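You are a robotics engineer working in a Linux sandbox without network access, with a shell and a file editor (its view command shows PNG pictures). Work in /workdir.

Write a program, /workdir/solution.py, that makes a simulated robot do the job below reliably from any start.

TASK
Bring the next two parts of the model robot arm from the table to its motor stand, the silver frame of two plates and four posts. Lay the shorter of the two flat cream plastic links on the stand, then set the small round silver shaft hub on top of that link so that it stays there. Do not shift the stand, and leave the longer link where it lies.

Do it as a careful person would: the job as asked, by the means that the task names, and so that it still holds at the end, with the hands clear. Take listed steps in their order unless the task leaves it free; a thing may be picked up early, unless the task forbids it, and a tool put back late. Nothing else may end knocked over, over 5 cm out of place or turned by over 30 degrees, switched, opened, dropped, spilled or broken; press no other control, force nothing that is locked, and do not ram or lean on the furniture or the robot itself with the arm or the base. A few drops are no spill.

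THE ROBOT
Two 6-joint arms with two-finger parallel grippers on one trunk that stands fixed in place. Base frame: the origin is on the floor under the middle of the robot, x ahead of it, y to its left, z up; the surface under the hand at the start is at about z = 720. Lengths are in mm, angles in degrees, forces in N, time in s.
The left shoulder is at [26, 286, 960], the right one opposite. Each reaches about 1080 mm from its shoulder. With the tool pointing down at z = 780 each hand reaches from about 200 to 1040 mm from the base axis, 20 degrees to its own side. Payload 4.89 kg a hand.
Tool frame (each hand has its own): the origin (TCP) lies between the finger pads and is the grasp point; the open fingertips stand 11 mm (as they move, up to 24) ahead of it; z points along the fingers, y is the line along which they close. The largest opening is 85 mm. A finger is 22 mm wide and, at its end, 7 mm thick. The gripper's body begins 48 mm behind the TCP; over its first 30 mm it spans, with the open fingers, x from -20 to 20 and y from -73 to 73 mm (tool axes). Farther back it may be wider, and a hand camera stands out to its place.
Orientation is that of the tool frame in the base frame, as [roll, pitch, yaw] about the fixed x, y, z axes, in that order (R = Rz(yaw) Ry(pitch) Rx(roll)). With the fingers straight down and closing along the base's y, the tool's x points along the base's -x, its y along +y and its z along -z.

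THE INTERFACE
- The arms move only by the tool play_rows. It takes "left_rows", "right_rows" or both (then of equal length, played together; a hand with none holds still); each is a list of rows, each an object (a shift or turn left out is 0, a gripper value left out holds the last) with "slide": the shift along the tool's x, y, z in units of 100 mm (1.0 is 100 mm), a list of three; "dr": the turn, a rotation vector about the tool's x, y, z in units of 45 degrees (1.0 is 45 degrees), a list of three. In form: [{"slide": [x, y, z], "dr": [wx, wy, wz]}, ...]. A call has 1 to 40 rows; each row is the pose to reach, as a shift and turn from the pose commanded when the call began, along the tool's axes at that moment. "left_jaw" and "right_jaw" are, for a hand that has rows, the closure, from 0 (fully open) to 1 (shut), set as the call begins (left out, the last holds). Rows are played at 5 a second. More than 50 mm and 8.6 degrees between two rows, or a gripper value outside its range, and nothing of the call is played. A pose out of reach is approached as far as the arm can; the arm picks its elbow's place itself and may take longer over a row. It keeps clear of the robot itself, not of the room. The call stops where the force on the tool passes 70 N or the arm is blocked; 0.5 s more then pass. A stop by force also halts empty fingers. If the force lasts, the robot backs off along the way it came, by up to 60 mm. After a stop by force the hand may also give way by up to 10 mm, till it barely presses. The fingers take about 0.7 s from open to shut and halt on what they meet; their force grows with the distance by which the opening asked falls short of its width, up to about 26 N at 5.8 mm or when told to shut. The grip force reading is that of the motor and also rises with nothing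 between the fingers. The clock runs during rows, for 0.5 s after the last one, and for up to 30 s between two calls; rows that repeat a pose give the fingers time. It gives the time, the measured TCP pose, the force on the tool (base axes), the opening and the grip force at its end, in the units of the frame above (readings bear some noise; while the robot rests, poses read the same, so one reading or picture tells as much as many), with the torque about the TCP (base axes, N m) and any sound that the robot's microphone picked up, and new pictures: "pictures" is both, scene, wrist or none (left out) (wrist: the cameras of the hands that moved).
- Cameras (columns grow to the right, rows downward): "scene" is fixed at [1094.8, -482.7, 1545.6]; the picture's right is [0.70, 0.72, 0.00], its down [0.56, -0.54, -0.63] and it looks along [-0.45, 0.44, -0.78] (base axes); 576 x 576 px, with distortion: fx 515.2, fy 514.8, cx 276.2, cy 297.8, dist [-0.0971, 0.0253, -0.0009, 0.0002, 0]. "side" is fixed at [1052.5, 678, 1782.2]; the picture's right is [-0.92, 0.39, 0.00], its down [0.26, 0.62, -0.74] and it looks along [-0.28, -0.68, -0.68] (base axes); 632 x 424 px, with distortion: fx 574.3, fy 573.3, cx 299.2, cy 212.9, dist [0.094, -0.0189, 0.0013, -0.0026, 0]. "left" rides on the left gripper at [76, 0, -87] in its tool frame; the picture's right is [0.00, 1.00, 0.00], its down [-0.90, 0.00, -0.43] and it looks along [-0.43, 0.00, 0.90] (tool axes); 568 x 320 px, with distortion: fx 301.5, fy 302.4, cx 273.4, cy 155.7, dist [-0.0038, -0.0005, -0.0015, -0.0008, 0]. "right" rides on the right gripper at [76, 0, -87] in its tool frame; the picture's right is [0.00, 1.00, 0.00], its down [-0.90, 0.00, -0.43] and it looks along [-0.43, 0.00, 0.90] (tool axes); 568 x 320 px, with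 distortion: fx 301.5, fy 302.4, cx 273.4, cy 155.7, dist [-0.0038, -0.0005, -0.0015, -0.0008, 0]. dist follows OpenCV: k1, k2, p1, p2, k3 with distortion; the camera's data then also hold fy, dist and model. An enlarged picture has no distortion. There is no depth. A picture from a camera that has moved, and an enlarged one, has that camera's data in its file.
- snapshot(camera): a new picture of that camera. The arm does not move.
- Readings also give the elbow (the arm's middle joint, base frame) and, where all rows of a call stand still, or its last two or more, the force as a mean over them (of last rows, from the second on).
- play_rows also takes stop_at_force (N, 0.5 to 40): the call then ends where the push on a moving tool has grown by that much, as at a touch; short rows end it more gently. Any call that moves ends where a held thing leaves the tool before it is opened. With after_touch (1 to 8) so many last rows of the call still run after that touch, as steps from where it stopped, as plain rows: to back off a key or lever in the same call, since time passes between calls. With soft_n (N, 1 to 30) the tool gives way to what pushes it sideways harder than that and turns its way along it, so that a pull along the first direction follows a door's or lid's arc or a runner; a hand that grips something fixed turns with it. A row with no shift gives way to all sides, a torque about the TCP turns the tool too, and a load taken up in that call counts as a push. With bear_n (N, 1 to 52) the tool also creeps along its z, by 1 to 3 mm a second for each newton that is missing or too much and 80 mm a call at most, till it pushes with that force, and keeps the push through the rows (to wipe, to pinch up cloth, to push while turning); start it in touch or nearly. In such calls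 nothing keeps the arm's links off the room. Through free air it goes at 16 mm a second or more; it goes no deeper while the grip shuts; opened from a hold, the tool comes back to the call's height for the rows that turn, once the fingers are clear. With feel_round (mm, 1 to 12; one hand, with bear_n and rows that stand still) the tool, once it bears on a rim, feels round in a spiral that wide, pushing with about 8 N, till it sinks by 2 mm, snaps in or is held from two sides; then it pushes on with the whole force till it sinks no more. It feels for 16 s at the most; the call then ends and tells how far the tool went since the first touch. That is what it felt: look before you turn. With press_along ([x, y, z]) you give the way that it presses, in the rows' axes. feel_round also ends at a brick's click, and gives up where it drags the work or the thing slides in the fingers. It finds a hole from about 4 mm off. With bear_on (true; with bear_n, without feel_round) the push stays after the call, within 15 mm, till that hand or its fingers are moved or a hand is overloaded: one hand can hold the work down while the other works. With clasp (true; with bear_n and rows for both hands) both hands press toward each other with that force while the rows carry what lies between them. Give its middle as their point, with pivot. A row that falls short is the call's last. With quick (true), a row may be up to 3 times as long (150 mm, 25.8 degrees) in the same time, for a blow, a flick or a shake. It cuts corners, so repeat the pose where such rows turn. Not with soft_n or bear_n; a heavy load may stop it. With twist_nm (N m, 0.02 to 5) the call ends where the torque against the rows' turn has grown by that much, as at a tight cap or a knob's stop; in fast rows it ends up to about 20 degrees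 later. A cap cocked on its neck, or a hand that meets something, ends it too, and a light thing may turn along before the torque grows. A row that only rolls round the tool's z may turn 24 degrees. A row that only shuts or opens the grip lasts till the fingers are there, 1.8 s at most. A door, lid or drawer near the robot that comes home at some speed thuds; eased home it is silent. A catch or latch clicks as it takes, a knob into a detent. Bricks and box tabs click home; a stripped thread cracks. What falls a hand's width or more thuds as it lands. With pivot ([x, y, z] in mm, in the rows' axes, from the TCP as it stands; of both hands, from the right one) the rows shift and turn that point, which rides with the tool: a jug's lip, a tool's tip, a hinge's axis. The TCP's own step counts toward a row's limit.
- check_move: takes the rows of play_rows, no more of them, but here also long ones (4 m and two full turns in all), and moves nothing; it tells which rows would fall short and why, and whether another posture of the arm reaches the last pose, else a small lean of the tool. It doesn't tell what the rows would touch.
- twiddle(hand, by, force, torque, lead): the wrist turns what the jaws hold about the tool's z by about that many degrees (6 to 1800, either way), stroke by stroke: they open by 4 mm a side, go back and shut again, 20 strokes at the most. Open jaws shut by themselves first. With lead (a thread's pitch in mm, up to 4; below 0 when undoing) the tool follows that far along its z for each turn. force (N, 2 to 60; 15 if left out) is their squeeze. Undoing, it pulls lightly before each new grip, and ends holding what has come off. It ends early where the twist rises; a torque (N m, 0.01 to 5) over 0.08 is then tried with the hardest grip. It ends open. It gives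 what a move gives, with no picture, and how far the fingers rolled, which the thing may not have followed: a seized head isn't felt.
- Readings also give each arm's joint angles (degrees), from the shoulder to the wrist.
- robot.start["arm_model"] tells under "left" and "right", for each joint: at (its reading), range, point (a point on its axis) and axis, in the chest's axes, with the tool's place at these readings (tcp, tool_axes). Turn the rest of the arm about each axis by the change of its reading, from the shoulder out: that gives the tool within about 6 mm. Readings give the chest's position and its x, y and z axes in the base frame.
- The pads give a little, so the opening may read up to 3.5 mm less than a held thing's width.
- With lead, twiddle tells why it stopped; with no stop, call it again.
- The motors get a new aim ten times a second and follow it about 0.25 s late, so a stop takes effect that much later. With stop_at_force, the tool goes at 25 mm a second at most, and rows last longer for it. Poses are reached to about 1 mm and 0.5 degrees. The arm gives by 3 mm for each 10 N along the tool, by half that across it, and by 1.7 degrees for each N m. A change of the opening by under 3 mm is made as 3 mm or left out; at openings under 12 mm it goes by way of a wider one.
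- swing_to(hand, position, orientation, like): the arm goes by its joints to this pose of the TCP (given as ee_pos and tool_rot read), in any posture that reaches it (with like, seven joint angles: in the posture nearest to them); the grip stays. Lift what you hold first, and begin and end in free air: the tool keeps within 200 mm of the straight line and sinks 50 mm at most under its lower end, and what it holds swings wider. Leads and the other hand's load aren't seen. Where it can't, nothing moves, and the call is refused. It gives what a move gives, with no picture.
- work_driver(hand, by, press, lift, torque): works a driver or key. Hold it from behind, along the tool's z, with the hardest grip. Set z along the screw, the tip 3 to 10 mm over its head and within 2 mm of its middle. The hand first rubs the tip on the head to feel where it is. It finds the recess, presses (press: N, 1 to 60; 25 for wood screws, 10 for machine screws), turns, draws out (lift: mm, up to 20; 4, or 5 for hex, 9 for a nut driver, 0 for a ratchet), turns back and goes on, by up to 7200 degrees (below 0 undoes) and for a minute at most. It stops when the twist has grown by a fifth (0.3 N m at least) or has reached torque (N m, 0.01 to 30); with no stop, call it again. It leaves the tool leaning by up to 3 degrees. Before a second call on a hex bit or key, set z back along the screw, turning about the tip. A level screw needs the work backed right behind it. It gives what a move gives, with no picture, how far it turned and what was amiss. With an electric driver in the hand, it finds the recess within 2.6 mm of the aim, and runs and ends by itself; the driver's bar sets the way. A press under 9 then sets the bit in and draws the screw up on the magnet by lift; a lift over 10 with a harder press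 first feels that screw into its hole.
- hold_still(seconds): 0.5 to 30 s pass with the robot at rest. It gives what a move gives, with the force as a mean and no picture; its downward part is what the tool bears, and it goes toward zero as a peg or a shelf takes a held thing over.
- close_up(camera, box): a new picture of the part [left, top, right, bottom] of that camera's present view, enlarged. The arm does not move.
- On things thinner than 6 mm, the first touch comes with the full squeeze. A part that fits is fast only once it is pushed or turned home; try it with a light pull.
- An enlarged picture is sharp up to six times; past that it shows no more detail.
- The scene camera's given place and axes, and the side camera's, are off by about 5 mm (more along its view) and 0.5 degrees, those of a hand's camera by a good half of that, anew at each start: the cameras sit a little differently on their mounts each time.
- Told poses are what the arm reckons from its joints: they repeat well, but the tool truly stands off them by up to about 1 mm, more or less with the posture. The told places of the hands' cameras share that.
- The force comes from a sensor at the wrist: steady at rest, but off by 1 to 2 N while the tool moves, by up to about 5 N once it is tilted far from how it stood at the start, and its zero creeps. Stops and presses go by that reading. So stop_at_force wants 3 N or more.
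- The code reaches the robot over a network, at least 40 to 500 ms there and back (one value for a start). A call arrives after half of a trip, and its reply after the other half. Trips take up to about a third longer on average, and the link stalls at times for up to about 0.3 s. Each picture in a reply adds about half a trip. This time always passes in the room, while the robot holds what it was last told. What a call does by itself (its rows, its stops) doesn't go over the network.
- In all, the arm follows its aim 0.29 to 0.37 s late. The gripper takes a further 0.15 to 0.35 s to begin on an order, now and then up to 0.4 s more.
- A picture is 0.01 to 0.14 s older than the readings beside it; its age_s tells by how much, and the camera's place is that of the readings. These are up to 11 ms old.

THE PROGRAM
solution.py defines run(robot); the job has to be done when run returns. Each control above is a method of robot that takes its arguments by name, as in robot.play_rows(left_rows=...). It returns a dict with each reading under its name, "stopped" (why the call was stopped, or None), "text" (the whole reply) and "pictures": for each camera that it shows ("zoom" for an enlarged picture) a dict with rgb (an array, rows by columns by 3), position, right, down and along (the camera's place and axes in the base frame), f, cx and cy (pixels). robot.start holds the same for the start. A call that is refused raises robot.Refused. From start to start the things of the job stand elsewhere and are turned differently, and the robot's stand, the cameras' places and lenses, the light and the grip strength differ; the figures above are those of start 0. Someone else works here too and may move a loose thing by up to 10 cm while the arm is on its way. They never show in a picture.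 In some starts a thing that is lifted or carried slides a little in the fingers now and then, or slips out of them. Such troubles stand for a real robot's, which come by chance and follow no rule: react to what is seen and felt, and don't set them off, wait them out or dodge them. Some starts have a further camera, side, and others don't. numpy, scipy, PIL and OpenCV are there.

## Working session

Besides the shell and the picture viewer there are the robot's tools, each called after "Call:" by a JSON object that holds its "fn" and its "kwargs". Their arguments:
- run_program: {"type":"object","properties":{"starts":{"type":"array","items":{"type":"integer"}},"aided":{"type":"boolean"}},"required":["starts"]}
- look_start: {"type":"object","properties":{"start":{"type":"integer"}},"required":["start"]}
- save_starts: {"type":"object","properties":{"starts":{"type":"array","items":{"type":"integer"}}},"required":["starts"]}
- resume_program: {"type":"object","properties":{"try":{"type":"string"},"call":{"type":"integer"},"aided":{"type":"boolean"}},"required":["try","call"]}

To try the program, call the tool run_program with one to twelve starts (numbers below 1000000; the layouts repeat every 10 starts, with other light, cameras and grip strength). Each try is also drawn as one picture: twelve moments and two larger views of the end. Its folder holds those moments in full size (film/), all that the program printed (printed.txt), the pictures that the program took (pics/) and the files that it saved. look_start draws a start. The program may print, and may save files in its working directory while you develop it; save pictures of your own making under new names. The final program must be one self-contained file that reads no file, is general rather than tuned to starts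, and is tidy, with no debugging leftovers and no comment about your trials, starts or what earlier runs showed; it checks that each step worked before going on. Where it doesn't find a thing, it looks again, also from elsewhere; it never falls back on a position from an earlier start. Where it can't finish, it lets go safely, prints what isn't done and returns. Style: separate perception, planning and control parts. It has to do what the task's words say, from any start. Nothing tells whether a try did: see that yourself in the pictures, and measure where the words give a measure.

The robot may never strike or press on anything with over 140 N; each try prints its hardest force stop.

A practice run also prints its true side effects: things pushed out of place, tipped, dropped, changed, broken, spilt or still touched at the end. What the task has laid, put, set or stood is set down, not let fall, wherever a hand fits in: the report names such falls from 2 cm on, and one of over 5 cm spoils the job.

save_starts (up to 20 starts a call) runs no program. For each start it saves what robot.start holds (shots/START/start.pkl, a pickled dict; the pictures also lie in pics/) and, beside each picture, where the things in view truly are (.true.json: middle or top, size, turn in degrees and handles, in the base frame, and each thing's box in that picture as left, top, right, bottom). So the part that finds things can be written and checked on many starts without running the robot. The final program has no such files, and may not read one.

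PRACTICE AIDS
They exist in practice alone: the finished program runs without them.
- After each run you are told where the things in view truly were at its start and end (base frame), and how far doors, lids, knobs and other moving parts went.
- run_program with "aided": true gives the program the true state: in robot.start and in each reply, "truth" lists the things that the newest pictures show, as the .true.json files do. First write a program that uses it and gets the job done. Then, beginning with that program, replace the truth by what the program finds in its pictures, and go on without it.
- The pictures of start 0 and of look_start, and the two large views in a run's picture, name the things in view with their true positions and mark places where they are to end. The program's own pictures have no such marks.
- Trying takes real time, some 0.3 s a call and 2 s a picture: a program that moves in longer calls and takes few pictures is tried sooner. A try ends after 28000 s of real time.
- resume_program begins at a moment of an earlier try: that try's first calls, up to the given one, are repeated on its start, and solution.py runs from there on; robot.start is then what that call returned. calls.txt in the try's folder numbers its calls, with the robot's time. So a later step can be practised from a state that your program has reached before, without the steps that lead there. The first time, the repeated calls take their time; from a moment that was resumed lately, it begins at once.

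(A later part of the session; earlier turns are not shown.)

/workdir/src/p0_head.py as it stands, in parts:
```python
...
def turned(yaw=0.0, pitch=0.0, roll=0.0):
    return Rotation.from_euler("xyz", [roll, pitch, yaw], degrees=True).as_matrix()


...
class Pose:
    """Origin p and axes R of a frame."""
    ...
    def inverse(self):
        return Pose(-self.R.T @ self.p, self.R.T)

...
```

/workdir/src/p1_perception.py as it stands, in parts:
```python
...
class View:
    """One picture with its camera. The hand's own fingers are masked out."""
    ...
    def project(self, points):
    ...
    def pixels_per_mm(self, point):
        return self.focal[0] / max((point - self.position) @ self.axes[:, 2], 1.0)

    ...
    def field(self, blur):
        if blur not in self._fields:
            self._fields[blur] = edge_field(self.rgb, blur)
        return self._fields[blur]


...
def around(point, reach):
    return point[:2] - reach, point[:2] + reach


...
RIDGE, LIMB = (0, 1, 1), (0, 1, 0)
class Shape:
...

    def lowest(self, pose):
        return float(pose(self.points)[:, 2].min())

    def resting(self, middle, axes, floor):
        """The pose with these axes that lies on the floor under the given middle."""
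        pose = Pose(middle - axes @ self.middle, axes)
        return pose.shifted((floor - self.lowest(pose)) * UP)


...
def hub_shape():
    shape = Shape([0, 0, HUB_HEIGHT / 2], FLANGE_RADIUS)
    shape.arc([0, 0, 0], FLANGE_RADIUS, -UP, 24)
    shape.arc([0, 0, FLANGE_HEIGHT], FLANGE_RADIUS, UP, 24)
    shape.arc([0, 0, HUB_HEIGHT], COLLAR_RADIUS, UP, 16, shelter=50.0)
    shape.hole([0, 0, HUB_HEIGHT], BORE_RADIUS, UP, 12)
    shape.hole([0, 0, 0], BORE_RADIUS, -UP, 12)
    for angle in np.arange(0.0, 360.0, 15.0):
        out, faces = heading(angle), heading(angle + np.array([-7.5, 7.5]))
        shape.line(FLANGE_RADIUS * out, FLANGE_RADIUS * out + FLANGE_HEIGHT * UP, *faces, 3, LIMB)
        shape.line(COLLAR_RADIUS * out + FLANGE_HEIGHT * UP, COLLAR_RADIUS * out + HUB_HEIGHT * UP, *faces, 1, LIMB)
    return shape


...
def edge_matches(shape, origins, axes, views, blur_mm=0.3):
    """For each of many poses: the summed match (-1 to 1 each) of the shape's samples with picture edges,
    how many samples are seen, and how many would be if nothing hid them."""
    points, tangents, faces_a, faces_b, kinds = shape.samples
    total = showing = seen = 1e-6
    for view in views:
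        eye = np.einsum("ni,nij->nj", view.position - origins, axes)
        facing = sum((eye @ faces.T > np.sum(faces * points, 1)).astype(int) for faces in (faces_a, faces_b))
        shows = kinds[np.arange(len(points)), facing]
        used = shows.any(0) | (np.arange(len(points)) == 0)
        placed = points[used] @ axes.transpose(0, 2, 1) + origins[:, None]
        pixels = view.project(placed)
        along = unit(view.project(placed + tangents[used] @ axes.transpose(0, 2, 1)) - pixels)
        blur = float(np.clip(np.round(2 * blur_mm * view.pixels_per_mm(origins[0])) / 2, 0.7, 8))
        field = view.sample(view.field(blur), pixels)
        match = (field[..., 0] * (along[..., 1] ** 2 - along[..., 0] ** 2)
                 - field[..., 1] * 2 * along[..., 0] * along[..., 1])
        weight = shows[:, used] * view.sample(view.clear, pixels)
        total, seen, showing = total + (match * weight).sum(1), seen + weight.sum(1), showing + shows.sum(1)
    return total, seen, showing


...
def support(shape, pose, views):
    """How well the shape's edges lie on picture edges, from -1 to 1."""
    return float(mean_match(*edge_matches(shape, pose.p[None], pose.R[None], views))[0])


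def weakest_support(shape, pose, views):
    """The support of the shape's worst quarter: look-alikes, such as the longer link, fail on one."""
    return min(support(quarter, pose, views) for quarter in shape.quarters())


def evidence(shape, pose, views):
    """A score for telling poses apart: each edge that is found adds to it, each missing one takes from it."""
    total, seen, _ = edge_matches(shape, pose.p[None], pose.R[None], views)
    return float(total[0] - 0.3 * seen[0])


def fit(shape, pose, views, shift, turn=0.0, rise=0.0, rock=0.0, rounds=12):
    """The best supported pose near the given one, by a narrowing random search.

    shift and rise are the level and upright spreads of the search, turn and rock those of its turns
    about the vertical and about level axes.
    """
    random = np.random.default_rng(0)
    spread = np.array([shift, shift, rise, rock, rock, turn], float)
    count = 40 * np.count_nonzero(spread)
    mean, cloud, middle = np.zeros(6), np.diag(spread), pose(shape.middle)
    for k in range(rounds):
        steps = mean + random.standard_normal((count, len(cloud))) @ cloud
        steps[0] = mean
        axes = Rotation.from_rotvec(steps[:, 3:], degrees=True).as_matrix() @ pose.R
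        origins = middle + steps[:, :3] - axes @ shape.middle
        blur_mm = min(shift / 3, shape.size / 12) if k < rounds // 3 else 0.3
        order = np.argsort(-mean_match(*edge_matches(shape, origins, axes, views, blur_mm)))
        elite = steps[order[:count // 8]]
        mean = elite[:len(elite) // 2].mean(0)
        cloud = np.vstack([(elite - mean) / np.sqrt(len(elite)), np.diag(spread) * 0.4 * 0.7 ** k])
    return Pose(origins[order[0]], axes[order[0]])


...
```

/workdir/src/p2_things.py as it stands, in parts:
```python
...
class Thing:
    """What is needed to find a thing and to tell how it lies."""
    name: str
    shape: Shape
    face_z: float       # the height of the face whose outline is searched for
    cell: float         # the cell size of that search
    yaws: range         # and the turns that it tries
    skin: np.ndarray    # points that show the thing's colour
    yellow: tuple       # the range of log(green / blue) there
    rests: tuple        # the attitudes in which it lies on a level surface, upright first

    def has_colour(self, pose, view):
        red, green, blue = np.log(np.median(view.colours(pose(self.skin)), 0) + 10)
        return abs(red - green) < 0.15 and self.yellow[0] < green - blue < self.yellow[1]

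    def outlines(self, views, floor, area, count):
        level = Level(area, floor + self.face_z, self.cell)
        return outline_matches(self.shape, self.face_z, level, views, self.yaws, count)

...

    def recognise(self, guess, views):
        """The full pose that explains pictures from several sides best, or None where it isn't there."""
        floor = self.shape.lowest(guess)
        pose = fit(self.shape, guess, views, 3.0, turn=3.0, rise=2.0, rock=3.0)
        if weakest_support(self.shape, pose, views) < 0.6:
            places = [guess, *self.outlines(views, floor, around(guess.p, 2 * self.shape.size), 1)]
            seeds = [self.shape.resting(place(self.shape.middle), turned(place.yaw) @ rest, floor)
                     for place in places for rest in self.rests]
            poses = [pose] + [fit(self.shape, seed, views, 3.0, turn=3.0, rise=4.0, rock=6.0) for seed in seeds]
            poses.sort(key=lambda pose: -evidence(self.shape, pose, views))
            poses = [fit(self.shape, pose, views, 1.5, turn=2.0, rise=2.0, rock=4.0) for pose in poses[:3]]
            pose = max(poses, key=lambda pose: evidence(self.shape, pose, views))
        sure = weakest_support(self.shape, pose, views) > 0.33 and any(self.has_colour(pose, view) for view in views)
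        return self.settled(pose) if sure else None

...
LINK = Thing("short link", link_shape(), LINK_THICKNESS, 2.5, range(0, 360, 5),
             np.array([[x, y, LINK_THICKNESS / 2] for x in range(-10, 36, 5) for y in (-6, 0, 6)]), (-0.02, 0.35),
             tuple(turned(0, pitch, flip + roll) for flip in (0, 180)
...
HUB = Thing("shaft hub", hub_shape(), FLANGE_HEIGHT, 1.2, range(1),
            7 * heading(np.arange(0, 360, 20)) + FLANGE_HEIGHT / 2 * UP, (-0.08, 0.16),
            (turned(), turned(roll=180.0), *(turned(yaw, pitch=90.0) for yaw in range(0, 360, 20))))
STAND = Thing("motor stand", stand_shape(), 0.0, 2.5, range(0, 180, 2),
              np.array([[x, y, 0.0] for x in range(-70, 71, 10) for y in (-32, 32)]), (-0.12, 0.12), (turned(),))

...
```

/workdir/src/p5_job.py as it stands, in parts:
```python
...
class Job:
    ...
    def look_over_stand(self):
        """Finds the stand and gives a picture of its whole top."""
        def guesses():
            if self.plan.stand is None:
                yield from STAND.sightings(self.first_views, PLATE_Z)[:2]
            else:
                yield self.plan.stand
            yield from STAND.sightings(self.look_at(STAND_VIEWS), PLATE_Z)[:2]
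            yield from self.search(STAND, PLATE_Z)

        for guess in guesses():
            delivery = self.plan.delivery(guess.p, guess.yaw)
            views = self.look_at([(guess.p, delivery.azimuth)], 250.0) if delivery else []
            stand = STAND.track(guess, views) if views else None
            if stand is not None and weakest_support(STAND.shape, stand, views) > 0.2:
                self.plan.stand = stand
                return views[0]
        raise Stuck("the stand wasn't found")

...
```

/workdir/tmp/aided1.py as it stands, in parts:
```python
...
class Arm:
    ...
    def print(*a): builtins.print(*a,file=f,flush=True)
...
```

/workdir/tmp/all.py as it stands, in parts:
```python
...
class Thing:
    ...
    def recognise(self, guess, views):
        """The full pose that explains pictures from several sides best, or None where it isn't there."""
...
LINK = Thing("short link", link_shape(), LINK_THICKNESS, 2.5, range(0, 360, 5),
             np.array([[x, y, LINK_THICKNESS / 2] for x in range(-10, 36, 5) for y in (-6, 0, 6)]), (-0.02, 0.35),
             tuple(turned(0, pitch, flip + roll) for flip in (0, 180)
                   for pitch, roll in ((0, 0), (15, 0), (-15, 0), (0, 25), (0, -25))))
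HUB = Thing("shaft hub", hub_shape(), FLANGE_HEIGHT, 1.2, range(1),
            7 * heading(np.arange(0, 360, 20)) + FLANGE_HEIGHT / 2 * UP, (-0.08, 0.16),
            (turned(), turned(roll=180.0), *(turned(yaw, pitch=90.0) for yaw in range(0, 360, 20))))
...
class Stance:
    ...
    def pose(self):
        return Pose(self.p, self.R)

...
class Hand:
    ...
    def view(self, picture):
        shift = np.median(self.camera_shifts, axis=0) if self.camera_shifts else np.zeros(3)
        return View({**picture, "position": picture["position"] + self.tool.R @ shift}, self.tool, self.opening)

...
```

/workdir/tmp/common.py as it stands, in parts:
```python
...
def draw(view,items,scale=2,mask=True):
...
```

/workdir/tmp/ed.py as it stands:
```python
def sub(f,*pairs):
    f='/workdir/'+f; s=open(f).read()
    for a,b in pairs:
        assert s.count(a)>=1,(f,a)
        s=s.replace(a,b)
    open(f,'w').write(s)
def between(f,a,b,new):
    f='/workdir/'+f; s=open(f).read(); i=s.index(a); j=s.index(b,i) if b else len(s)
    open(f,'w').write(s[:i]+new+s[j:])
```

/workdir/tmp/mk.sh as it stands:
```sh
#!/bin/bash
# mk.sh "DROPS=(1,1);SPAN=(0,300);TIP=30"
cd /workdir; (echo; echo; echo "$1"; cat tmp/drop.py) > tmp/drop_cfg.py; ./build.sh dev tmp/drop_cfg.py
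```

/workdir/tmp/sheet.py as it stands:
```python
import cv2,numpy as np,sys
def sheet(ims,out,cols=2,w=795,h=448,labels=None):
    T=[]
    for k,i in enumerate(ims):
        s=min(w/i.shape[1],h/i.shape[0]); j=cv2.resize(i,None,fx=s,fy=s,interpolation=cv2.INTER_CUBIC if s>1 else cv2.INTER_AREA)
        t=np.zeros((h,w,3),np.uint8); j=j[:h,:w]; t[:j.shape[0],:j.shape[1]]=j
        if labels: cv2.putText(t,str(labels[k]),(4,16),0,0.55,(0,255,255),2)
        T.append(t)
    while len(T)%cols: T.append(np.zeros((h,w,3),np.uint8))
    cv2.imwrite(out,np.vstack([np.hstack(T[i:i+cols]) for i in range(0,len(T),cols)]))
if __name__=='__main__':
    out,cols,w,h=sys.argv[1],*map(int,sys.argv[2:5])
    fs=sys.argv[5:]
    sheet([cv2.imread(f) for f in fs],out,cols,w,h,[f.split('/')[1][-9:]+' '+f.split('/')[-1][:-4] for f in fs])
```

```bash
cd /workdir && cat > tmp/t12.py <<'E'
exec(open('/workdir/tmp/common.py').read())
D=pickle.load(open('tmp/zooms.pkl','rb'))
def mk(a):
    rgb,pos,ax,f,c,clear=a
    v=View(dict(rgb=rgb,position=pos,right=ax[:,0],down=ax[:,1],along=ax[:,2],f=f[0],fy=f[1],cx=c[0],cy=c[1])); v.clear=clear; return v
def stray(shape,pose,view):
    m=np.zeros(view.clear.shape,np.uint8); px=view.project(pose(shape.points))
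    cv2.fillConvexPoly(m,cv2.convexHull(px.round().astype(np.int32)),1)
    eye=pose.inverse()(view.position); P,T,A,B,K=shape.samples
    facing=sum((f@eye>np.sum(f*P,1)).astype(int) for f in (A,B)); sh=K[np.arange(len(facing)),facing]>0
    s=view.pixels_per_mm(pose.p)
    for u in px[sh]: cv2.circle(m,tuple(u.round().astype(int)),int(1.8*s),0,-1)
    e=np.linalg.norm(view.field(1.5),axis=2)
    return e[m>0].mean() if m.any() else 0
out=[]
for run,c,name,mid,A,t in D:
    th=LINK if name=='short link' else HUB
    if th is LINK: continue
    V=[mk(a) for a in A]
    true=np.linalg.norm(np.array(t['centre'])-mid)<14
    g=Pose(mid-th.shape.middle,turned())
    keep={}
    def settled(p): keep['p']=p; return p
    th.settled=settled
    ws=weakest_support; globals()['weakest_support']=lambda s,p,v:(keep.__setitem__('p',p),ws(s,p,v))[1]
    r=th.recognise(g,V); globals()['weakest_support']=ws
    p=keep['p']
    each=[fit(th.shape,p,[v],0.7,rounds=6) for v in V]
    s2=[support(th.shape,q,[v]) for q,v in zip(each,V)]; w2=[ws(th.shape,q,[v]) for q,v in zip(each,V)]
    print(run[4:],c,'TRUE ' if true else 'false',t['tilt'] if true else '', 'got' if r else 'no','t%.0f s%.2f w%.2f'%(p.tilt,support(th.shape,p,V),ws(th.shape,p,V)),'each s%.2f %.2f w%.2f %.2f'%(*s2,*w2),'stray %.2f %.2f'%tuple(stray(th.shape,q,v) for q,v in zip(each,V)))
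    out.append((true,draw(V[0],[(th.shape,p,(0,0,255))],1)[90:230,214:354],draw(V[1],[(th.shape,p,(0,0,255))],1)[90:230,214:354]))
pickle.dump(out,open('tmp/o.pkl','wb'))
E
python3 tmp/t12.py | sort -k3,3 -s
```

```text
start20 39 TRUE  0 got t1 s0.58 w0.52 each s0.63 0.65 w0.55 0.60 stray 0.39 0.38
start20 59 TRUE  0 got t3 s0.54 w0.52 each s0.56 0.56 w0.44 0.52 stray 0.40 0.38
start20 63 TRUE  0 got t4 s0.53 w0.45 each s0.55 0.58 w0.45 0.41 stray 0.40 0.39
start20 83 TRUE  0 got t4 s0.52 w0.47 each s0.55 0.60 w0.44 0.54 stray 0.41 0.39
start21 167 TRUE  0 got t1 s0.64 w0.60 each s0.62 0.67 w0.52 0.64 stray 0.35 0.33
start21 187 TRUE  0 got t6 s0.57 w0.53 each s0.57 0.57 w0.45 0.54 stray 0.40 0.35
start22 40 TRUE  0 got t2 s0.59 w0.52 each s0.66 0.63 w0.62 0.59 stray 0.36 0.38
start22 60 TRUE  0 got t1 s0.58 w0.54 each s0.62 0.56 w0.51 0.54 stray 0.38 0.31
start23 39 TRUE  0 got t4 s0.63 w0.60 each s0.60 0.70 w0.51 0.59 stray 0.35 0.37
start23 59 TRUE  0 got t2 s0.59 w0.57 each s0.59 0.59 w0.54 0.51 stray 0.36 0.38
start24 39 TRUE  0 got t2 s0.64 w0.63 each s0.63 0.66 w0.58 0.62 stray 0.33 0.38
start24 59 TRUE  0 got t2 s0.55 w0.50 each s0.55 0.57 w0.49 0.54 stray 0.37 0.38
start25 47 TRUE  0 got t3 s0.60 w0.57 each s0.60 0.68 w0.47 0.62 stray 0.35 0.37
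start25 67 TRUE  0 got t2 s0.55 w0.52 each s0.56 0.55 w0.53 0.52 stray 0.35 0.31
start26 39 TRUE  0 got t1 s0.63 w0.61 each s0.64 0.65 w0.54 0.58 stray 0.36 0.32
start26 59 TRUE  0 got t1 s0.61 w0.58 each s0.59 0.63 w0.56 0.59 stray 0.37 0.29
start27 39 TRUE  0 got t2 s0.57 w0.51 each s0.59 0.69 w0.48 0.64 stray 0.37 0.38
start27 59 TRUE  0 got t6 s0.54 w0.43 each s0.58 0.55 w0.43 0.46 stray 0.40 0.35
start28 137 TRUE  0 got t2 s0.68 w0.66 each s0.67 0.70 w0.64 0.61 stray 0.33 0.38
start28 158 TRUE  0 got t2 s0.58 w0.49 each s0.61 0.57 w0.51 0.52 stray 0.37 0.37
start29 39 TRUE  0 got t2 s0.61 w0.50 each s0.65 0.71 w0.57 0.68 stray 0.37 0.36
start29 59 TRUE  0 got t2 s0.58 w0.52 each s0.61 0.58 w0.47 0.55 stray 0.37 0.32
start28 123 TRUE  0 got t4 s0.66 w0.62 each s0.63 0.68 w0.50 0.61 stray 0.36 0.36
start28 162 TRUE  180 got t178 s0.64 w0.60 each s0.66 0.63 w0.60 0.55 stray 0.10 0.09
start28 179 TRUE  180 got t178 s0.66 w0.63 each s0.68 0.64 w0.61 0.55 stray 0.11 0.14
start28 302 TRUE  140 no t171 s0.43 w0.32 each s0.47 0.39 w0.42 0.24 stray 0.27 0.32
start28 310 TRUE  140 got t138 s0.64 w0.59 each s0.64 0.66 w0.52 0.50 stray 0.11 0.15
start28 318 TRUE  140 got t139 s0.62 w0.51 each s0.64 0.61 w0.51 0.42 stray 0.11 0.15
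start28 326 TRUE  140 no t174 s0.42 w0.32 each s0.42 0.42 w0.39 0.24 stray 0.27 0.32
start28 334 TRUE  140 got t12 s0.38 w0.34 each s0.42 0.34 w0.34 0.23 stray 0.29 0.33
start28 342 TRUE  140 got t140 s0.65 w0.56 each s0.67 0.63 w0.49 0.48 stray 0.11 0.16
start28 350 TRUE  140 got t140 s0.61 w0.43 each s0.66 0.58 w0.57 0.26 stray 0.12 0.14
start28 358 TRUE  140 got t140 s0.64 w0.50 each s0.68 0.63 w0.58 0.50 stray 0.11 0.16
start30 171 TRUE  0 got t3 s0.54 w0.44 each s0.64 0.65 w0.56 0.62 stray 0.38 0.35
start30 210 TRUE  0 got t8 s0.54 w0.50 each s0.54 0.68 w0.40 0.60 stray 0.42 0.40
start30 253 TRUE  180 got t174 s0.55 w0.44 each s0.67 0.60 w0.62 0.48 stray 0.13 0.12
start30 270 TRUE  180 got t177 s0.59 w0.50 each s0.72 0.69 w0.66 0.61 stray 0.13 0.15
start30 287 TRUE  180 got t175 s0.59 w0.50 each s0.68 0.62 w0.63 0.54 stray 0.13 0.10
start30 304 TRUE  180 got t172 s0.52 w0.46 each s0.69 0.51 w0.64 0.40 stray 0.13 0.13
start30 329 TRUE  180 got t173 s0.60 w0.54 each s0.72 0.63 w0.66 0.57 stray 0.14 0.14
start30 346 TRUE  180 got t172 s0.56 w0.44 each s0.65 0.62 w0.61 0.54 stray 0.14 0.12
start30 363 TRUE  90 no t91 s0.42 w0.31 each s0.44 0.50 w0.23 0.31 stray 0.38 0.31
start30 385 TRUE  90 got t92 s0.54 w0.42 each s0.54 0.58 w0.29 0.34 stray 0.31 0.44
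start25 39 false  no t101 s0.32 w0.23 each s0.19 0.45 w0.08 0.30 stray 0.30 0.27
start25 43 false  no t103 s0.34 w0.19 each s0.27 0.41 w0.19 0.22 stray 0.29 0.28
start28 62 false  got t84 s0.46 w0.38 each s0.55 0.39 w0.44 0.23 stray 0.74 0.74
start28 69 false  got t89 s0.49 w0.36 each s0.66 0.33 w0.48 0.23 stray 0.76 0.72
start28 84 false  no t95 s0.50 w0.29 each s0.43 0.58 w0.22 0.36 stray 0.66 0.71
start28 90 false  no t4 s0.00 w0.00 each s0.00 0.00 w0.00 0.00 stray 0.00 0.00
start28 96 false  no t4 s0.00 w0.00 each s0.00 0.00 w0.00 0.00 stray 0.00 0.00
start28 111 false  got t95 s0.51 w0.36 each s0.53 0.49 w0.32 0.44 stray 0.74 0.76
start28 119 false  no t99 s0.41 w0.29 each s0.46 0.40 w0.39 0.24 stray 0.18 0.26
start28 127 false  got t74 s0.62 w0.59 each s0.66 0.66 w0.62 0.54 stray 0.73 0.74
start28 131 false  no t76 s0.59 w0.42 each s0.48 0.71 w0.26 0.53 stray 0.35 0.23
start28 196 false  got t176 s0.68 w0.66 each s0.67 0.70 w0.62 0.61 stray 0.11 0.13
start28 213 false  got t177 s0.65 w0.59 each s0.67 0.63 w0.62 0.56 stray 0.11 0.08
start28 230 false  got t138 s0.60 w0.51 each s0.61 0.59 w0.52 0.39 stray 0.15 0.23
start28 247 false  got t3 s0.67 w0.63 each s0.65 0.69 w0.58 0.57 stray 0.36 0.40
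start28 286 false  no t104 s0.13 w0.11 each s0.03 0.22 w0.01 0.18 stray 0.11 0.22
start28 290 false  no t162 s0.09 w-0.00 each s0.06 0.12 w0.03 -0.06 stray 0.11 0.17
start28 294 false  got t78 s0.41 w0.37 each s0.69 0.15 w0.58 0.06 stray 0.81 0.30
start28 298 false  no t81 s0.69 w0.65 each s0.70 0.70 w0.52 0.51 stray 0.59 0.40
start30 231 false  no t112 s0.42 w0.24 each s0.27 0.56 w-0.01 0.46 stray 0.32 0.51
start30 321 false  got t172 s0.54 w0.40 each s0.67 0.66 w0.61 0.54 stray 0.13 0.10
```

```bash
cd /workdir && python3 - <<'E'
import sys; sys.path.insert(0,'tmp')
from ed import *
P='src/p1_perception.py'
sub(P,('''*faces, 3, LIMB)''','''*faces, 6, LIMB)'''),('''*faces, 1, LIMB)''','''*faces, 3, LIMB)'''),
('''    def lowest(self, pose):''','''    def showing(self, eyes):
        """Which samples show from each of some places in the shape's frame."""
        points, _, faces_a, faces_b, kinds = self.samples
        facing = sum((eyes @ faces.T > np.sum(faces * points, 1)).astype(int) for faces in (faces_a, faces_b))
        return kinds[np.arange(len(points)), facing]

    def lowest(self, pose):'''),
('''    points, tangents, faces_a, faces_b, kinds = shape.samples
''','''    points, tangents = shape.samples[:2]
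'''),
('''        eye = np.einsum("ni,nij->nj", view.position - origins, axes)
        facing = sum((eye @ faces.T > np.sum(faces * points, 1)).astype(int) for faces in (faces_a, faces_b))
        shows = kinds[np.arange(len(points)), facing]
''','''        shows = shape.showing(np.einsum("ni,nij->nj", view.position - origins, axes))
'''),
('''def fit(shape''','''def stray_edges(shape, pose, view):
    """The mean strength of picture edges within the shape's outline where the shape has none."""
    pixels, plain = view.project(pose(shape.points)).round().astype(np.int32), np.zeros_like(view.clear)
    cv2.fillConvexPoly(plain, cv2.convexHull(pixels), 1)
    for pixel in pixels[shape.showing(pose.inverse()(view.position[None]))[0] > 0]:
        cv2.circle(plain, pixel.tolist(), round(1.8 * view.pixels_per_mm(pose.p)), 0, -1)
    return cv2.mean(np.linalg.norm(view.field(1.5), axis=2), plain * view.clear)[0]


def fit(shape'''))
P='src/p2_things.py'
between(P,'    def recognise(','    def settled(','''    def best_attitude(self, place, views, rivals):
        """Of the rival poses and of all ways to lie at about a place, the one with the most evidence."""
        def ranked(poses):
            return sorted(poses, key=lambda pose: -evidence(self.shape, pose, views))

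        middle, floor = place(self.shape.middle), self.shape.lowest(place)
        seeds = [place] + [self.shape.resting(middle, turned(place.yaw) @ rest, floor) for rest in self.rests]
        rough = ranked(fit(self.shape, seed, views, 3.0, turn=3.0, rise=3.0, rock=5.0, rounds=7) for seed in seeds)
        return ranked(rivals + [fit(self.shape, pose, views, 1.5, turn=2.0, rise=2.0, rock=4.0) for pose in rough[:4]])[0]

    def recognise(self, guess, views):
        """The full pose that explains pictures from several sides best, or None where it isn't there."""
        pose = self.best_attitude(guess, views, [])
        if weakest_support(self.shape, pose, views) < 0.5:
            for place in self.outlines(views, self.shape.lowest(guess), around(guess.p, 2 * self.shape.size), 1):
                pose = self.best_attitude(place, views, [pose])
            pose = self.best_attitude(pose, views, [pose])
        plain = all(stray_edges(self.shape, pose, view) < 0.55 for view in views)
        coloured = any(self.has_colour(pose, view) for view in views)
        return self.settled(pose) if plain and coloured and weakest_support(self.shape, pose, views) > 0.35 else None

''')
sub(P,("*(turned(yaw, pitch=90.0) for yaw in range(0, 360, 20))))","*(turned(yaw, tilt) for tilt in (90, 140) for yaw in range(0, 360, 20))))"))
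s=open('tmp/t12.py').read()
s=s.replace("    if th is LINK: continue\n","    if name!=sys.argv[1]: continue\n").replace("stray(th","stray_edges(th").replace("g=Pose(mid-th.shape.middle,turned())","g=Pose(mid-turned(t['yaw'])@th.shape.middle+np.random.default_rng(c).normal(0,float(sys.argv[2]),3),turned(t['yaw']*(th is LINK)+float(sys.argv[3])))").replace("<14","<(14 if th is HUB else 25)").replace("r=th.recognise(g,V);","t0=time.time(); r=th.recognise(g,V); t0=time.time()-t0;").replace("""'each s%.2f %.2f w%.2f %.2f'%(*s2,*w2),""","'%.1fs'%t0,")
open('tmp/t12.py','w').write(s)
E
python3 tmp/t12.py "shaft hub" 3 0 | sort -k3,3 -s | cut -c6- | paste - - 
```

```text
20 39 TRUE  0 got t6 s0.57 w0.51 2.9s stray 0.39 0.38	20 59 TRUE  0 got t4 s0.54 w0.50 3.1s stray 0.39 0.38
20 63 TRUE  0 got t3 s0.52 w0.48 8.7s stray 0.40 0.39	20 83 TRUE  0 got t5 s0.51 w0.47 8.6s stray 0.41 0.39
21 167 TRUE  0 got t1 s0.64 w0.57 3.0s stray 0.35 0.33	21 187 TRUE  0 got t1 s0.56 w0.51 3.0s stray 0.40 0.34
22 40 TRUE  0 got t3 s0.58 w0.55 3.0s stray 0.36 0.38	22 60 TRUE  0 got t3 s0.57 w0.49 8.7s stray 0.38 0.31
23 39 TRUE  0 got t4 s0.63 w0.60 2.8s stray 0.37 0.36	23 59 TRUE  0 got t2 s0.57 w0.54 3.0s stray 0.37 0.38
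24 39 TRUE  0 got t2 s0.63 w0.62 3.0s stray 0.34 0.38	24 59 TRUE  0 got t5 s0.52 w0.45 8.5s stray 0.41 0.39
25 47 TRUE  0 got t3 s0.60 w0.52 2.8s stray 0.34 0.37	25 67 TRUE  0 got t2 s0.54 w0.50 8.6s stray 0.35 0.31
26 39 TRUE  0 got t2 s0.63 w0.58 2.8s stray 0.35 0.32	26 59 TRUE  0 got t1 s0.60 w0.57 2.9s stray 0.36 0.29
27 39 TRUE  0 got t4 s0.57 w0.46 8.2s stray 0.38 0.39	27 59 TRUE  0 got t6 s0.51 w0.46 8.2s stray 0.40 0.35
28 137 TRUE  0 got t2 s0.67 w0.64 2.9s stray 0.34 0.37	28 158 TRUE  0 got t3 s0.57 w0.47 8.6s stray 0.38 0.37
29 39 TRUE  0 got t2 s0.62 w0.53 8.6s stray 0.40 0.37	29 59 TRUE  0 got t6 s0.54 w0.50 3.0s stray 0.39 0.35
28 123 TRUE  0 got t5 s0.65 w0.59 2.9s stray 0.37 0.36	28 162 TRUE  180 got t178 s0.61 w0.59 3.0s stray 0.10 0.07
28 179 TRUE  180 got t177 s0.62 w0.55 2.9s stray 0.11 0.14	28 302 TRUE  140 got t139 s0.57 w0.51 2.4s stray 0.09 0.12
28 310 TRUE  140 got t139 s0.57 w0.50 2.5s stray 0.09 0.13	28 318 TRUE  140 got t140 s0.59 w0.50 7.1s stray 0.09 0.13
28 326 TRUE  140 got t140 s0.56 w0.41 7.1s stray 0.11 0.13	28 334 TRUE  140 got t139 s0.57 w0.45 7.4s stray 0.11 0.14
28 342 TRUE  140 got t138 s0.58 w0.51 7.3s stray 0.09 0.12	28 350 TRUE  140 got t140 s0.56 w0.50 7.4s stray 0.09 0.14
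28 358 TRUE  140 got t139 s0.56 w0.44 7.3s stray 0.09 0.13	30 171 TRUE  0 got t1 s0.54 w0.43 7.5s stray 0.38 0.35
30 210 TRUE  0 got t6 s0.52 w0.43 8.0s stray 0.39 0.38	30 253 TRUE  180 got t174 s0.52 w0.49 7.5s stray 0.12 0.10
30 270 TRUE  180 got t176 s0.55 w0.49 7.5s stray 0.11 0.14	30 287 TRUE  180 got t175 s0.56 w0.47 7.5s stray 0.14 0.10
30 304 TRUE  180 got t173 s0.50 w0.45 7.4s stray 0.13 0.14	30 329 TRUE  180 got t174 s0.58 w0.52 2.6s stray 0.12 0.10
30 346 TRUE  180 got t171 s0.53 w0.37 7.5s stray 0.14 0.09	30 363 TRUE  90 no t100 s0.38 w0.18 7.4s stray 0.36 0.37
30 385 TRUE  90 got t92 s0.51 w0.35 7.3s stray 0.31 0.42	25 39 false  no t100 s0.34 w0.31 8.2s stray 0.21 0.23
25 43 false  no t102 s0.34 w0.24 8.2s stray 0.29 0.25	28 62 false  no t95 s0.39 w0.34 8.0s stray 0.76 0.65
28 69 false  no t13 s0.39 w0.31 7.9s stray 0.52 0.57	28 84 false  no t15 s0.44 w0.35 8.2s stray 0.70 0.71
28 90 false  no t10 s0.00 w0.00 6.4s stray 0.00 0.00	28 96 false  no t8 s0.00 w0.00 6.0s stray 0.00 0.00
28 111 false  no t89 s0.46 w0.39 8.5s stray 0.70 0.66	28 119 false  no t159 s0.29 w0.21 9.0s stray 0.31 0.18
28 127 false  no t141 s0.45 w0.36 8.6s stray 0.64 0.66	28 131 false  no t75 s0.46 w0.21 8.8s stray 0.37 0.24
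28 196 false  got t177 s0.64 w0.61 3.0s stray 0.10 0.14	28 213 false  got t178 s0.61 w0.54 3.0s stray 0.12 0.09
28 230 false  got t137 s0.55 w0.42 8.0s stray 0.15 0.24	28 247 false  got t1 s0.66 w0.65 2.6s stray 0.36 0.39
28 286 false  no t106 s0.08 w-0.02 7.3s stray 0.10 0.18	28 290 false  no t112 s0.08 w0.03 7.6s stray 0.10 0.19
28 294 false  no t163 s0.44 w0.15 7.2s stray 0.71 0.35	28 298 false  no t77 s0.53 w0.39 7.4s stray 0.48 0.42
30 231 false  no t66 s0.40 w0.31 7.7s stray 0.38 0.56	30 321 false  got t174 s0.52 w0.49 7.5s stray 0.13 0.12
```

```bash
cd /workdir && python3 tmp/t12.py "short link" 8 50 | sort -k3,3 -s | cut -c6- | paste - - 
```

```text
20 15 false  got t1 s0.79 w0.75 2.9s stray 0.22 0.22	20 35 false  no t162 s0.34 w0.17 2.6s stray 0.24 0.30
21 15 false  no t163 s0.25 w0.03 2.6s stray 0.30 0.36	21 32 false  no t155 s0.30 w0.13 2.7s stray 0.23 0.45
21 38 false  no t153 s0.29 w0.18 2.6s stray 0.22 0.38	21 51 false  no t152 s0.28 w0.17 2.7s stray 0.23 0.40
21 57 false  got t1 s0.80 w0.76 2.8s stray 0.22 0.22	21 74 false  no t166 s0.14 w0.10 2.7s stray 0.17 0.28
21 86 false  no t160 s0.27 w0.13 2.8s stray 0.19 0.28	21 103 false  no t109 s0.36 w0.35 2.8s stray 0.23 0.66
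21 120 false  no t159 s0.27 w0.12 2.6s stray 0.28 0.44	21 137 false  no t156 s0.34 w-0.03 2.6s stray 0.18 0.50
21 143 false  no t141 s0.39 w0.09 2.7s stray 0.12 0.42	21 163 false  no t175 s0.32 w0.02 2.8s stray 0.27 0.26
22 15 false  no t173 s0.31 w0.13 2.8s stray 0.21 0.22	22 36 false  no t178 s0.33 w0.03 2.7s stray 0.24 0.20
23 15 false  no t103 s0.41 w0.27 2.8s stray 0.36 0.23	23 35 false  no t171 s0.32 w0.16 2.7s stray 0.22 0.27
24 15 false  no t138 s0.45 w0.18 2.7s stray 0.16 0.16	24 35 false  got t1 s0.71 w0.65 2.7s stray 0.25 0.23
25 15 false  no t107 s0.41 w0.36 2.8s stray 0.36 0.32	25 35 false  no t176 s0.28 w0.03 2.7s stray 0.27 0.26
26 15 false  got t0 s0.81 w0.75 2.9s stray 0.16 0.17	26 35 false  no t163 s0.30 w0.14 2.8s stray 0.24 0.21
27 15 false  no t148 s0.38 w0.04 2.7s stray 0.20 0.40	27 35 false  no t170 s0.33 w0.20 2.7s stray 0.27 0.21
28 15 false  got t1 s0.79 w0.73 2.7s stray 0.25 0.23	28 32 false  no t83 s0.30 w0.19 2.7s stray 0.24 0.30
28 38 false  got t0 s0.79 w0.75 2.8s stray 0.23 0.24	28 58 false  no t168 s0.33 w0.22 2.7s stray 0.25 0.20
28 104 false  no t26 s0.00 w0.00 2.0s stray 0.00 0.00	29 15 false  got t0 s0.75 w0.69 2.6s stray 0.19 0.17
29 35 false  no t164 s0.33 w0.16 2.7s stray 0.29 0.21	28 25 false  no t154 s0.34 w0.04 2.7s stray 0.18 0.39
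28 64 false  no t156 s0.29 w-0.04 2.7s stray 0.13 0.36	28 99 false  got t1 s0.80 w0.78 2.8s stray 0.22 0.23
28 119 false  no t168 s0.34 w0.24 2.7s stray 0.25 0.20	30 25 false  no t145 s0.32 w0.03 2.8s stray 0.13 0.39
30 64 false  no t148 s0.42 w0.08 2.8s stray 0.18 0.54	30 68 false  no t119 s0.42 w0.35 2.9s stray 0.46 0.33
30 77 false  got t0 s0.68 w0.65 2.8s stray 0.23 0.25	30 94 false  no t152 s0.32 w0.08 2.8s stray 0.16 0.36
30 103 false  no t152 s0.37 w0.02 2.8s stray 0.20 0.47	30 112 false  no t167 s0.34 w0.11 2.7s stray 0.17 0.35
30 147 false  no t157 s0.20 w0.06 2.8s stray 0.36 0.36	30 167 false  no t173 s0.35 w0.22 2.8s stray 0.24 0.23
```

```bash
cd /workdir && cat > tmp/t13.py <<'E'
exec(open('/workdir/tmp/t12.py').read().split("def stray")[0])
ims=[]
for run,c,name,mid,A,t in D:
    if (run[4:],c) in (('start30',385),('start28',326),('start30',171),('start28',298)):
        V=[mk(a) for a in A]; g=Pose(mid-HUB.shape.middle,turned()); p=HUB.best_attitude(g,V,[]); p=HUB.best_attitude(p,V,[p])
        for v in V:
            u=v.project(p(HUB.shape.middle[None]))[0].round().astype(int)
            ims.append(cv2.resize(v.rgb[u[1]-60:u[1]+60,u[0]-60:u[0]+60,::-1].astype(np.uint8),None,fx=3,fy=3,interpolation=cv2.INTER_CUBIC))
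            ims.append(draw(v,[(HUB.shape,p,(0,0,255))],3)[3*u[1]-180:3*u[1]+180,3*u[0]-180:3*u[0]+180])
sheet(ims,'tmp/a.png',4,300,300)
E
python3 tmp/t13.py
```

```text
(no output)
```

View /workdir/tmp/a.png

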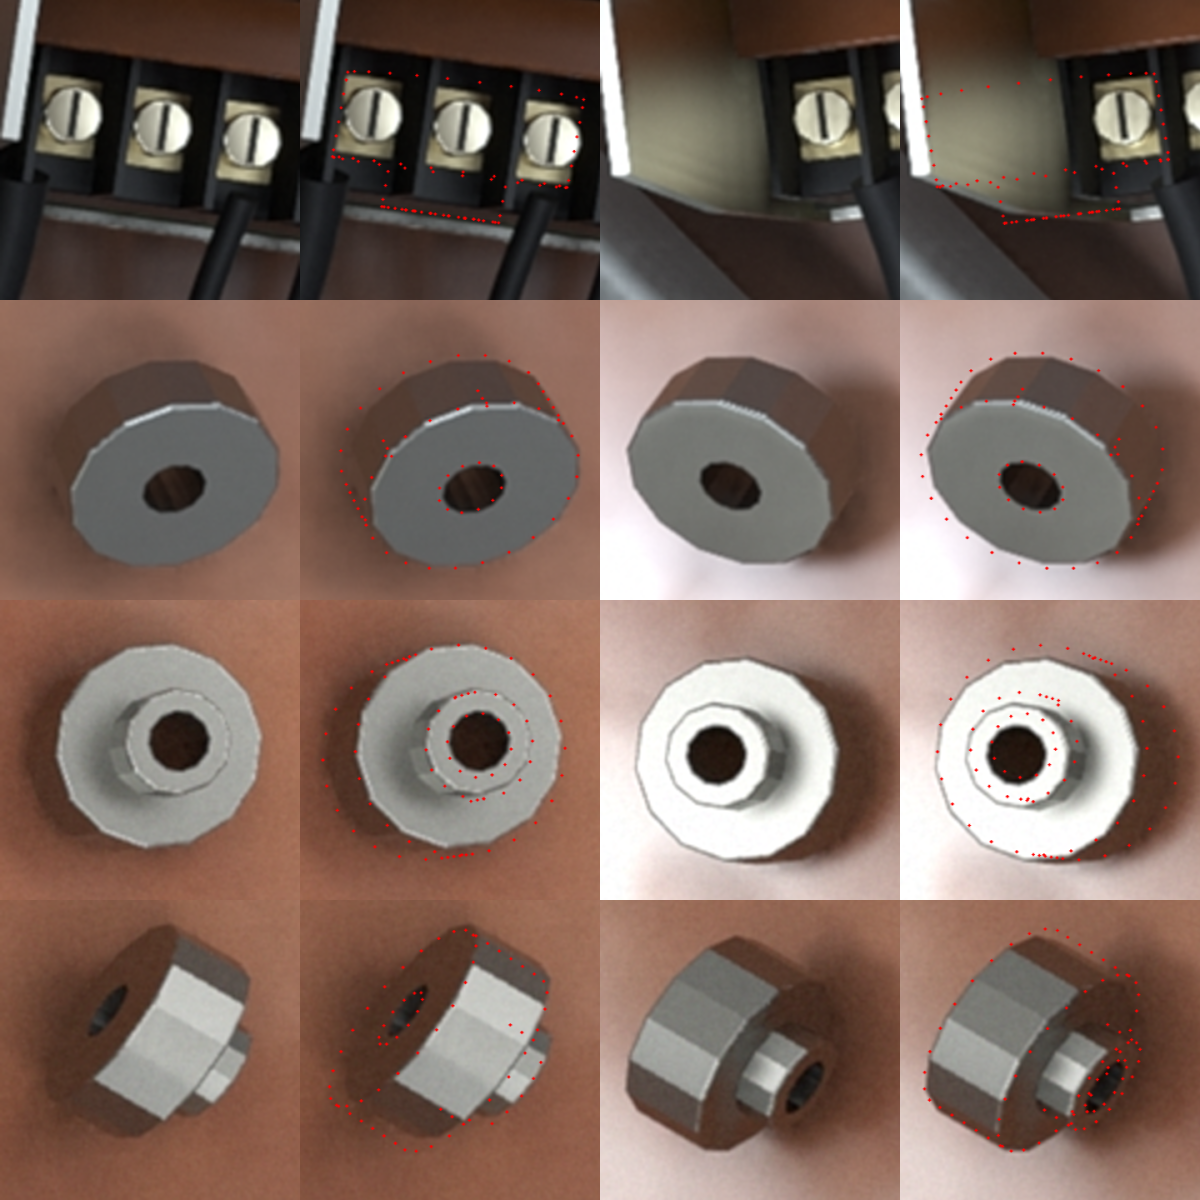

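```bash
cd /workdir && python3 - <<'E'
import sys; sys.path.insert(0,'tmp')
from ed import *
P='src/p2_things.py'
sub(P,("        if weakest_support(self.shape, pose, views) < 0.5:\n","        if support(self.shape, pose, views) < 0.5:\n"),
('''        return self.settled(pose) if plain and coloured and weakest_support(self.shape, pose, views) > 0.35 else None
''','''        whole = support(self.shape, pose, views) > 0.45 and weakest_support(self.shape, pose, views) > self.weakest
        return self.settled(pose) if plain and coloured and whole else None
'''),
('''    rests: tuple        # the attitudes in which it lies on a level surface, upright first
''','''    weakest: float      # the support that each of its quarters has at the least
    rests: tuple        # the attitudes in which it may come to lie
'''),("(-0.02, 0.35),","(-0.02, 0.35), 0.38,"),("(-0.08, 0.16),","(-0.08, 0.16), 0.28,"),("(-0.12, 0.12), (turned(),))","(-0.12, 0.12), 0.2, ())"))
sub('src/p5_job.py',("weakest_support(STAND.shape, stand, views) > 0.2","weakest_support(STAND.shape, stand, views) > STAND.weakest"))
s=open('tmp/t12.py').read()
s=s.replace("    true=np","    if th is LINK: mid=np.array(t['centre'],float)\n    true=np")
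open('tmp/t12.py','w').write(s)
E
python3 tmp/t12.py "short link" 8 50 | sort -k3,3 -s | cut -c6- | sed 's/stray//' | paste - - - 
```

```text
20 15 TRUE  0 got t1 s0.79 w0.75 2.9s  0.22 0.22	20 35 TRUE  0 got t1 s0.70 w0.66 2.9s  0.23 0.22	21 15 TRUE  0 got t1 s0.78 w0.76 2.9s  0.19 0.19
21 32 TRUE  0 got t1 s0.82 w0.80 3.0s  0.19 0.23	21 38 TRUE  0 got t1 s0.79 w0.75 3.1s  0.21 0.22	21 51 TRUE  0 got t1 s0.80 w0.77 2.9s  0.21 0.21Traceback (most recent call last):
  File "/workdir/tmp/t12.py", line 28, in <module>
    p=keep['p']
      ~~~~^^^^^
KeyError: 'p'
```

```bash
cd /workdir && sed -i "s/p=keep\['p'\]/p=keep.get('p',g)/" tmp/t12.py && python3 tmp/t12.py "short link" 8 50 | sort -k3,3 -s | cut -c6- | sed 's/stray//' | paste - - - 
```

```text
20 15 TRUE  0 got t1 s0.79 w0.75 3.0s  0.22 0.22	20 35 TRUE  0 got t1 s0.70 w0.66 3.0s  0.23 0.22	21 15 TRUE  0 got t1 s0.78 w0.76 3.1s  0.19 0.19
21 32 TRUE  0 got t1 s0.82 w0.80 3.0s  0.19 0.23	21 38 TRUE  0 got t1 s0.79 w0.75 2.8s  0.21 0.22	21 51 TRUE  0 got t1 s0.80 w0.77 2.6s  0.21 0.21
21 57 TRUE  0 no t0 s-0.04 w-0.09 2.5s  0.31 0.30	21 74 TRUE  174 no t0 s-0.01 w-0.02 2.9s  0.18 0.17	21 86 TRUE  174 got t174 s0.82 w0.76 2.6s  0.13 0.11
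21 103 TRUE  174 got t174 s0.83 w0.80 2.7s  0.14 0.13	21 120 TRUE  0 got t1 s0.80 w0.77 2.7s  0.22 0.22	21 137 TRUE  0 got t1 s0.83 w0.80 2.7s  0.19 0.23
21 143 TRUE  0 got t0 s0.78 w0.72 2.7s  0.25 0.21	21 163 TRUE  0 got t1 s0.73 w0.67 2.8s  0.25 0.19	22 15 TRUE  0 got t0 s0.77 w0.65 2.7s  0.21 0.18
22 36 TRUE  0 got t1 s0.74 w0.70 2.8s  0.20 0.19	23 15 TRUE  0 got t0 s0.78 w0.73 2.9s  0.24 0.19	23 35 TRUE  0 got t0 s0.72 w0.69 2.9s  0.22 0.18
24 15 TRUE  0 got t1 s0.77 w0.69 2.9s  0.21 0.20	24 35 TRUE  0 got t1 s0.71 w0.65 2.9s  0.25 0.23	25 15 TRUE  0 got t1 s0.78 w0.73 2.8s  0.21 0.22
25 35 TRUE  0 no t0 s-0.00 w-0.04 2.7s  0.25 0.27	26 15 TRUE  0 got t0 s0.81 w0.75 2.7s  0.16 0.17	26 35 TRUE  0 got t0 s0.73 w0.70 2.8s  0.17 0.17
27 15 TRUE  0 got t0 s0.76 w0.70 2.8s  0.26 0.25	27 35 TRUE  0 got t1 s0.69 w0.67 2.8s  0.24 0.23	28 15 TRUE  0 got t1 s0.79 w0.73 2.8s  0.25 0.24
28 32 TRUE  0 no t6 s0.54 w-0.00 1.0s  0.21 0.29	28 38 TRUE  0 got t0 s0.79 w0.75 2.8s  0.23 0.24	28 58 TRUE  0 got t0 s0.74 w0.68 2.9s  0.23 0.21
28 104 TRUE  0 no t0 s0.00 w0.00 2.6s  0.00 0.00	29 15 TRUE  0 got t0 s0.75 w0.70 3.1s  0.19 0.17	29 35 TRUE  0 got t0 s0.74 w0.69 2.9s  0.20 0.18
28 25 TRUE  0 got t1 s0.78 w0.73 2.8s  0.25 0.24	28 64 TRUE  0 got t1 s0.81 w0.77 2.8s  0.22 0.22	28 99 TRUE  0 got t1 s0.80 w0.78 2.7s  0.22 0.23
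28 119 TRUE  0 got t0 s0.74 w0.69 2.6s  0.23 0.22	30 25 TRUE  0 got t1 s0.75 w0.68 2.7s  0.24 0.25	30 64 TRUE  0 no t1 s0.79 w0.08 2.6s  0.20 0.21
30 68 TRUE  0 got t1 s0.78 w0.76 2.7s  0.21 0.23	30 77 TRUE  0 got t0 s0.68 w0.65 2.7s  0.23 0.25	30 94 TRUE  0 got t0 s0.70 w0.66 2.8s  0.19 0.21
30 103 TRUE  0 got t0 s0.66 w0.56 2.7s  0.21 0.20	30 112 TRUE  0 got t0 s0.75 w0.72 2.8s  0.19 0.25	30 147 TRUE  0 got t0 s0.74 w0.69 2.9s  0.20 0.19
30 167 TRUE  0 got t1 s0.69 w0.68 2.9s  0.25 0.23		
```

```bash
cd /workdir && python3 - <<'E'
import sys; sys.path.insert(0,'tmp')
from ed import *
P='src/p2_things.py'
between(P,'    def recognise(','    def settled(','''    def recognise(self, guess, views):
        """The full pose that explains pictures from several sides best, or None where it isn't there."""
        def places():
            yield guess
            yield pose
            for rise in (0.0, -10.0, 10.0):
                yield from self.outlines(views, self.shape.lowest(guess) + rise, around(guess.p, 2 * self.shape.size), 1)

        pose = guess
        for place in places():
            pose = self.best_attitude(place, views, [pose])
            whole = support(self.shape, pose, views) > 0.45 and weakest_support(self.shape, pose, views) > self.weakest
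            plain = all(stray_edges(self.shape, pose, view) < 0.55 for view in views)
            if whole and plain and any(self.has_colour(pose, view) for view in views):
                return self.settled(pose)
        return None

''')
sub(P,('''    def best_attitude(self, place, views, rivals):
        """Of the rival poses and of all ways''','''    def best_attitude(self, place, views, rival):
        """Of a rival pose and of all ways'''),('''        return ranked(rivals + [fit(self.shape, pose, views, 1.5, turn=2.0, rise=2.0, rock=4.0) for pose in rough[:4]])[0]
''','''        fine = [fit(self.shape, pose, views, 1.5, turn=2.0, rise=2.0, rock=4.0) for pose in rough[:4]]
        return ranked([rival, *fine])[0]
'''),('self.best_attitude(place, views, [pose])','self.best_attitude(place, views, pose)'))
E
tmp/mk.sh "DROPS=(2,2);SPAN=(200,420);TIP=40"
```

```text
1478 solution.py
```

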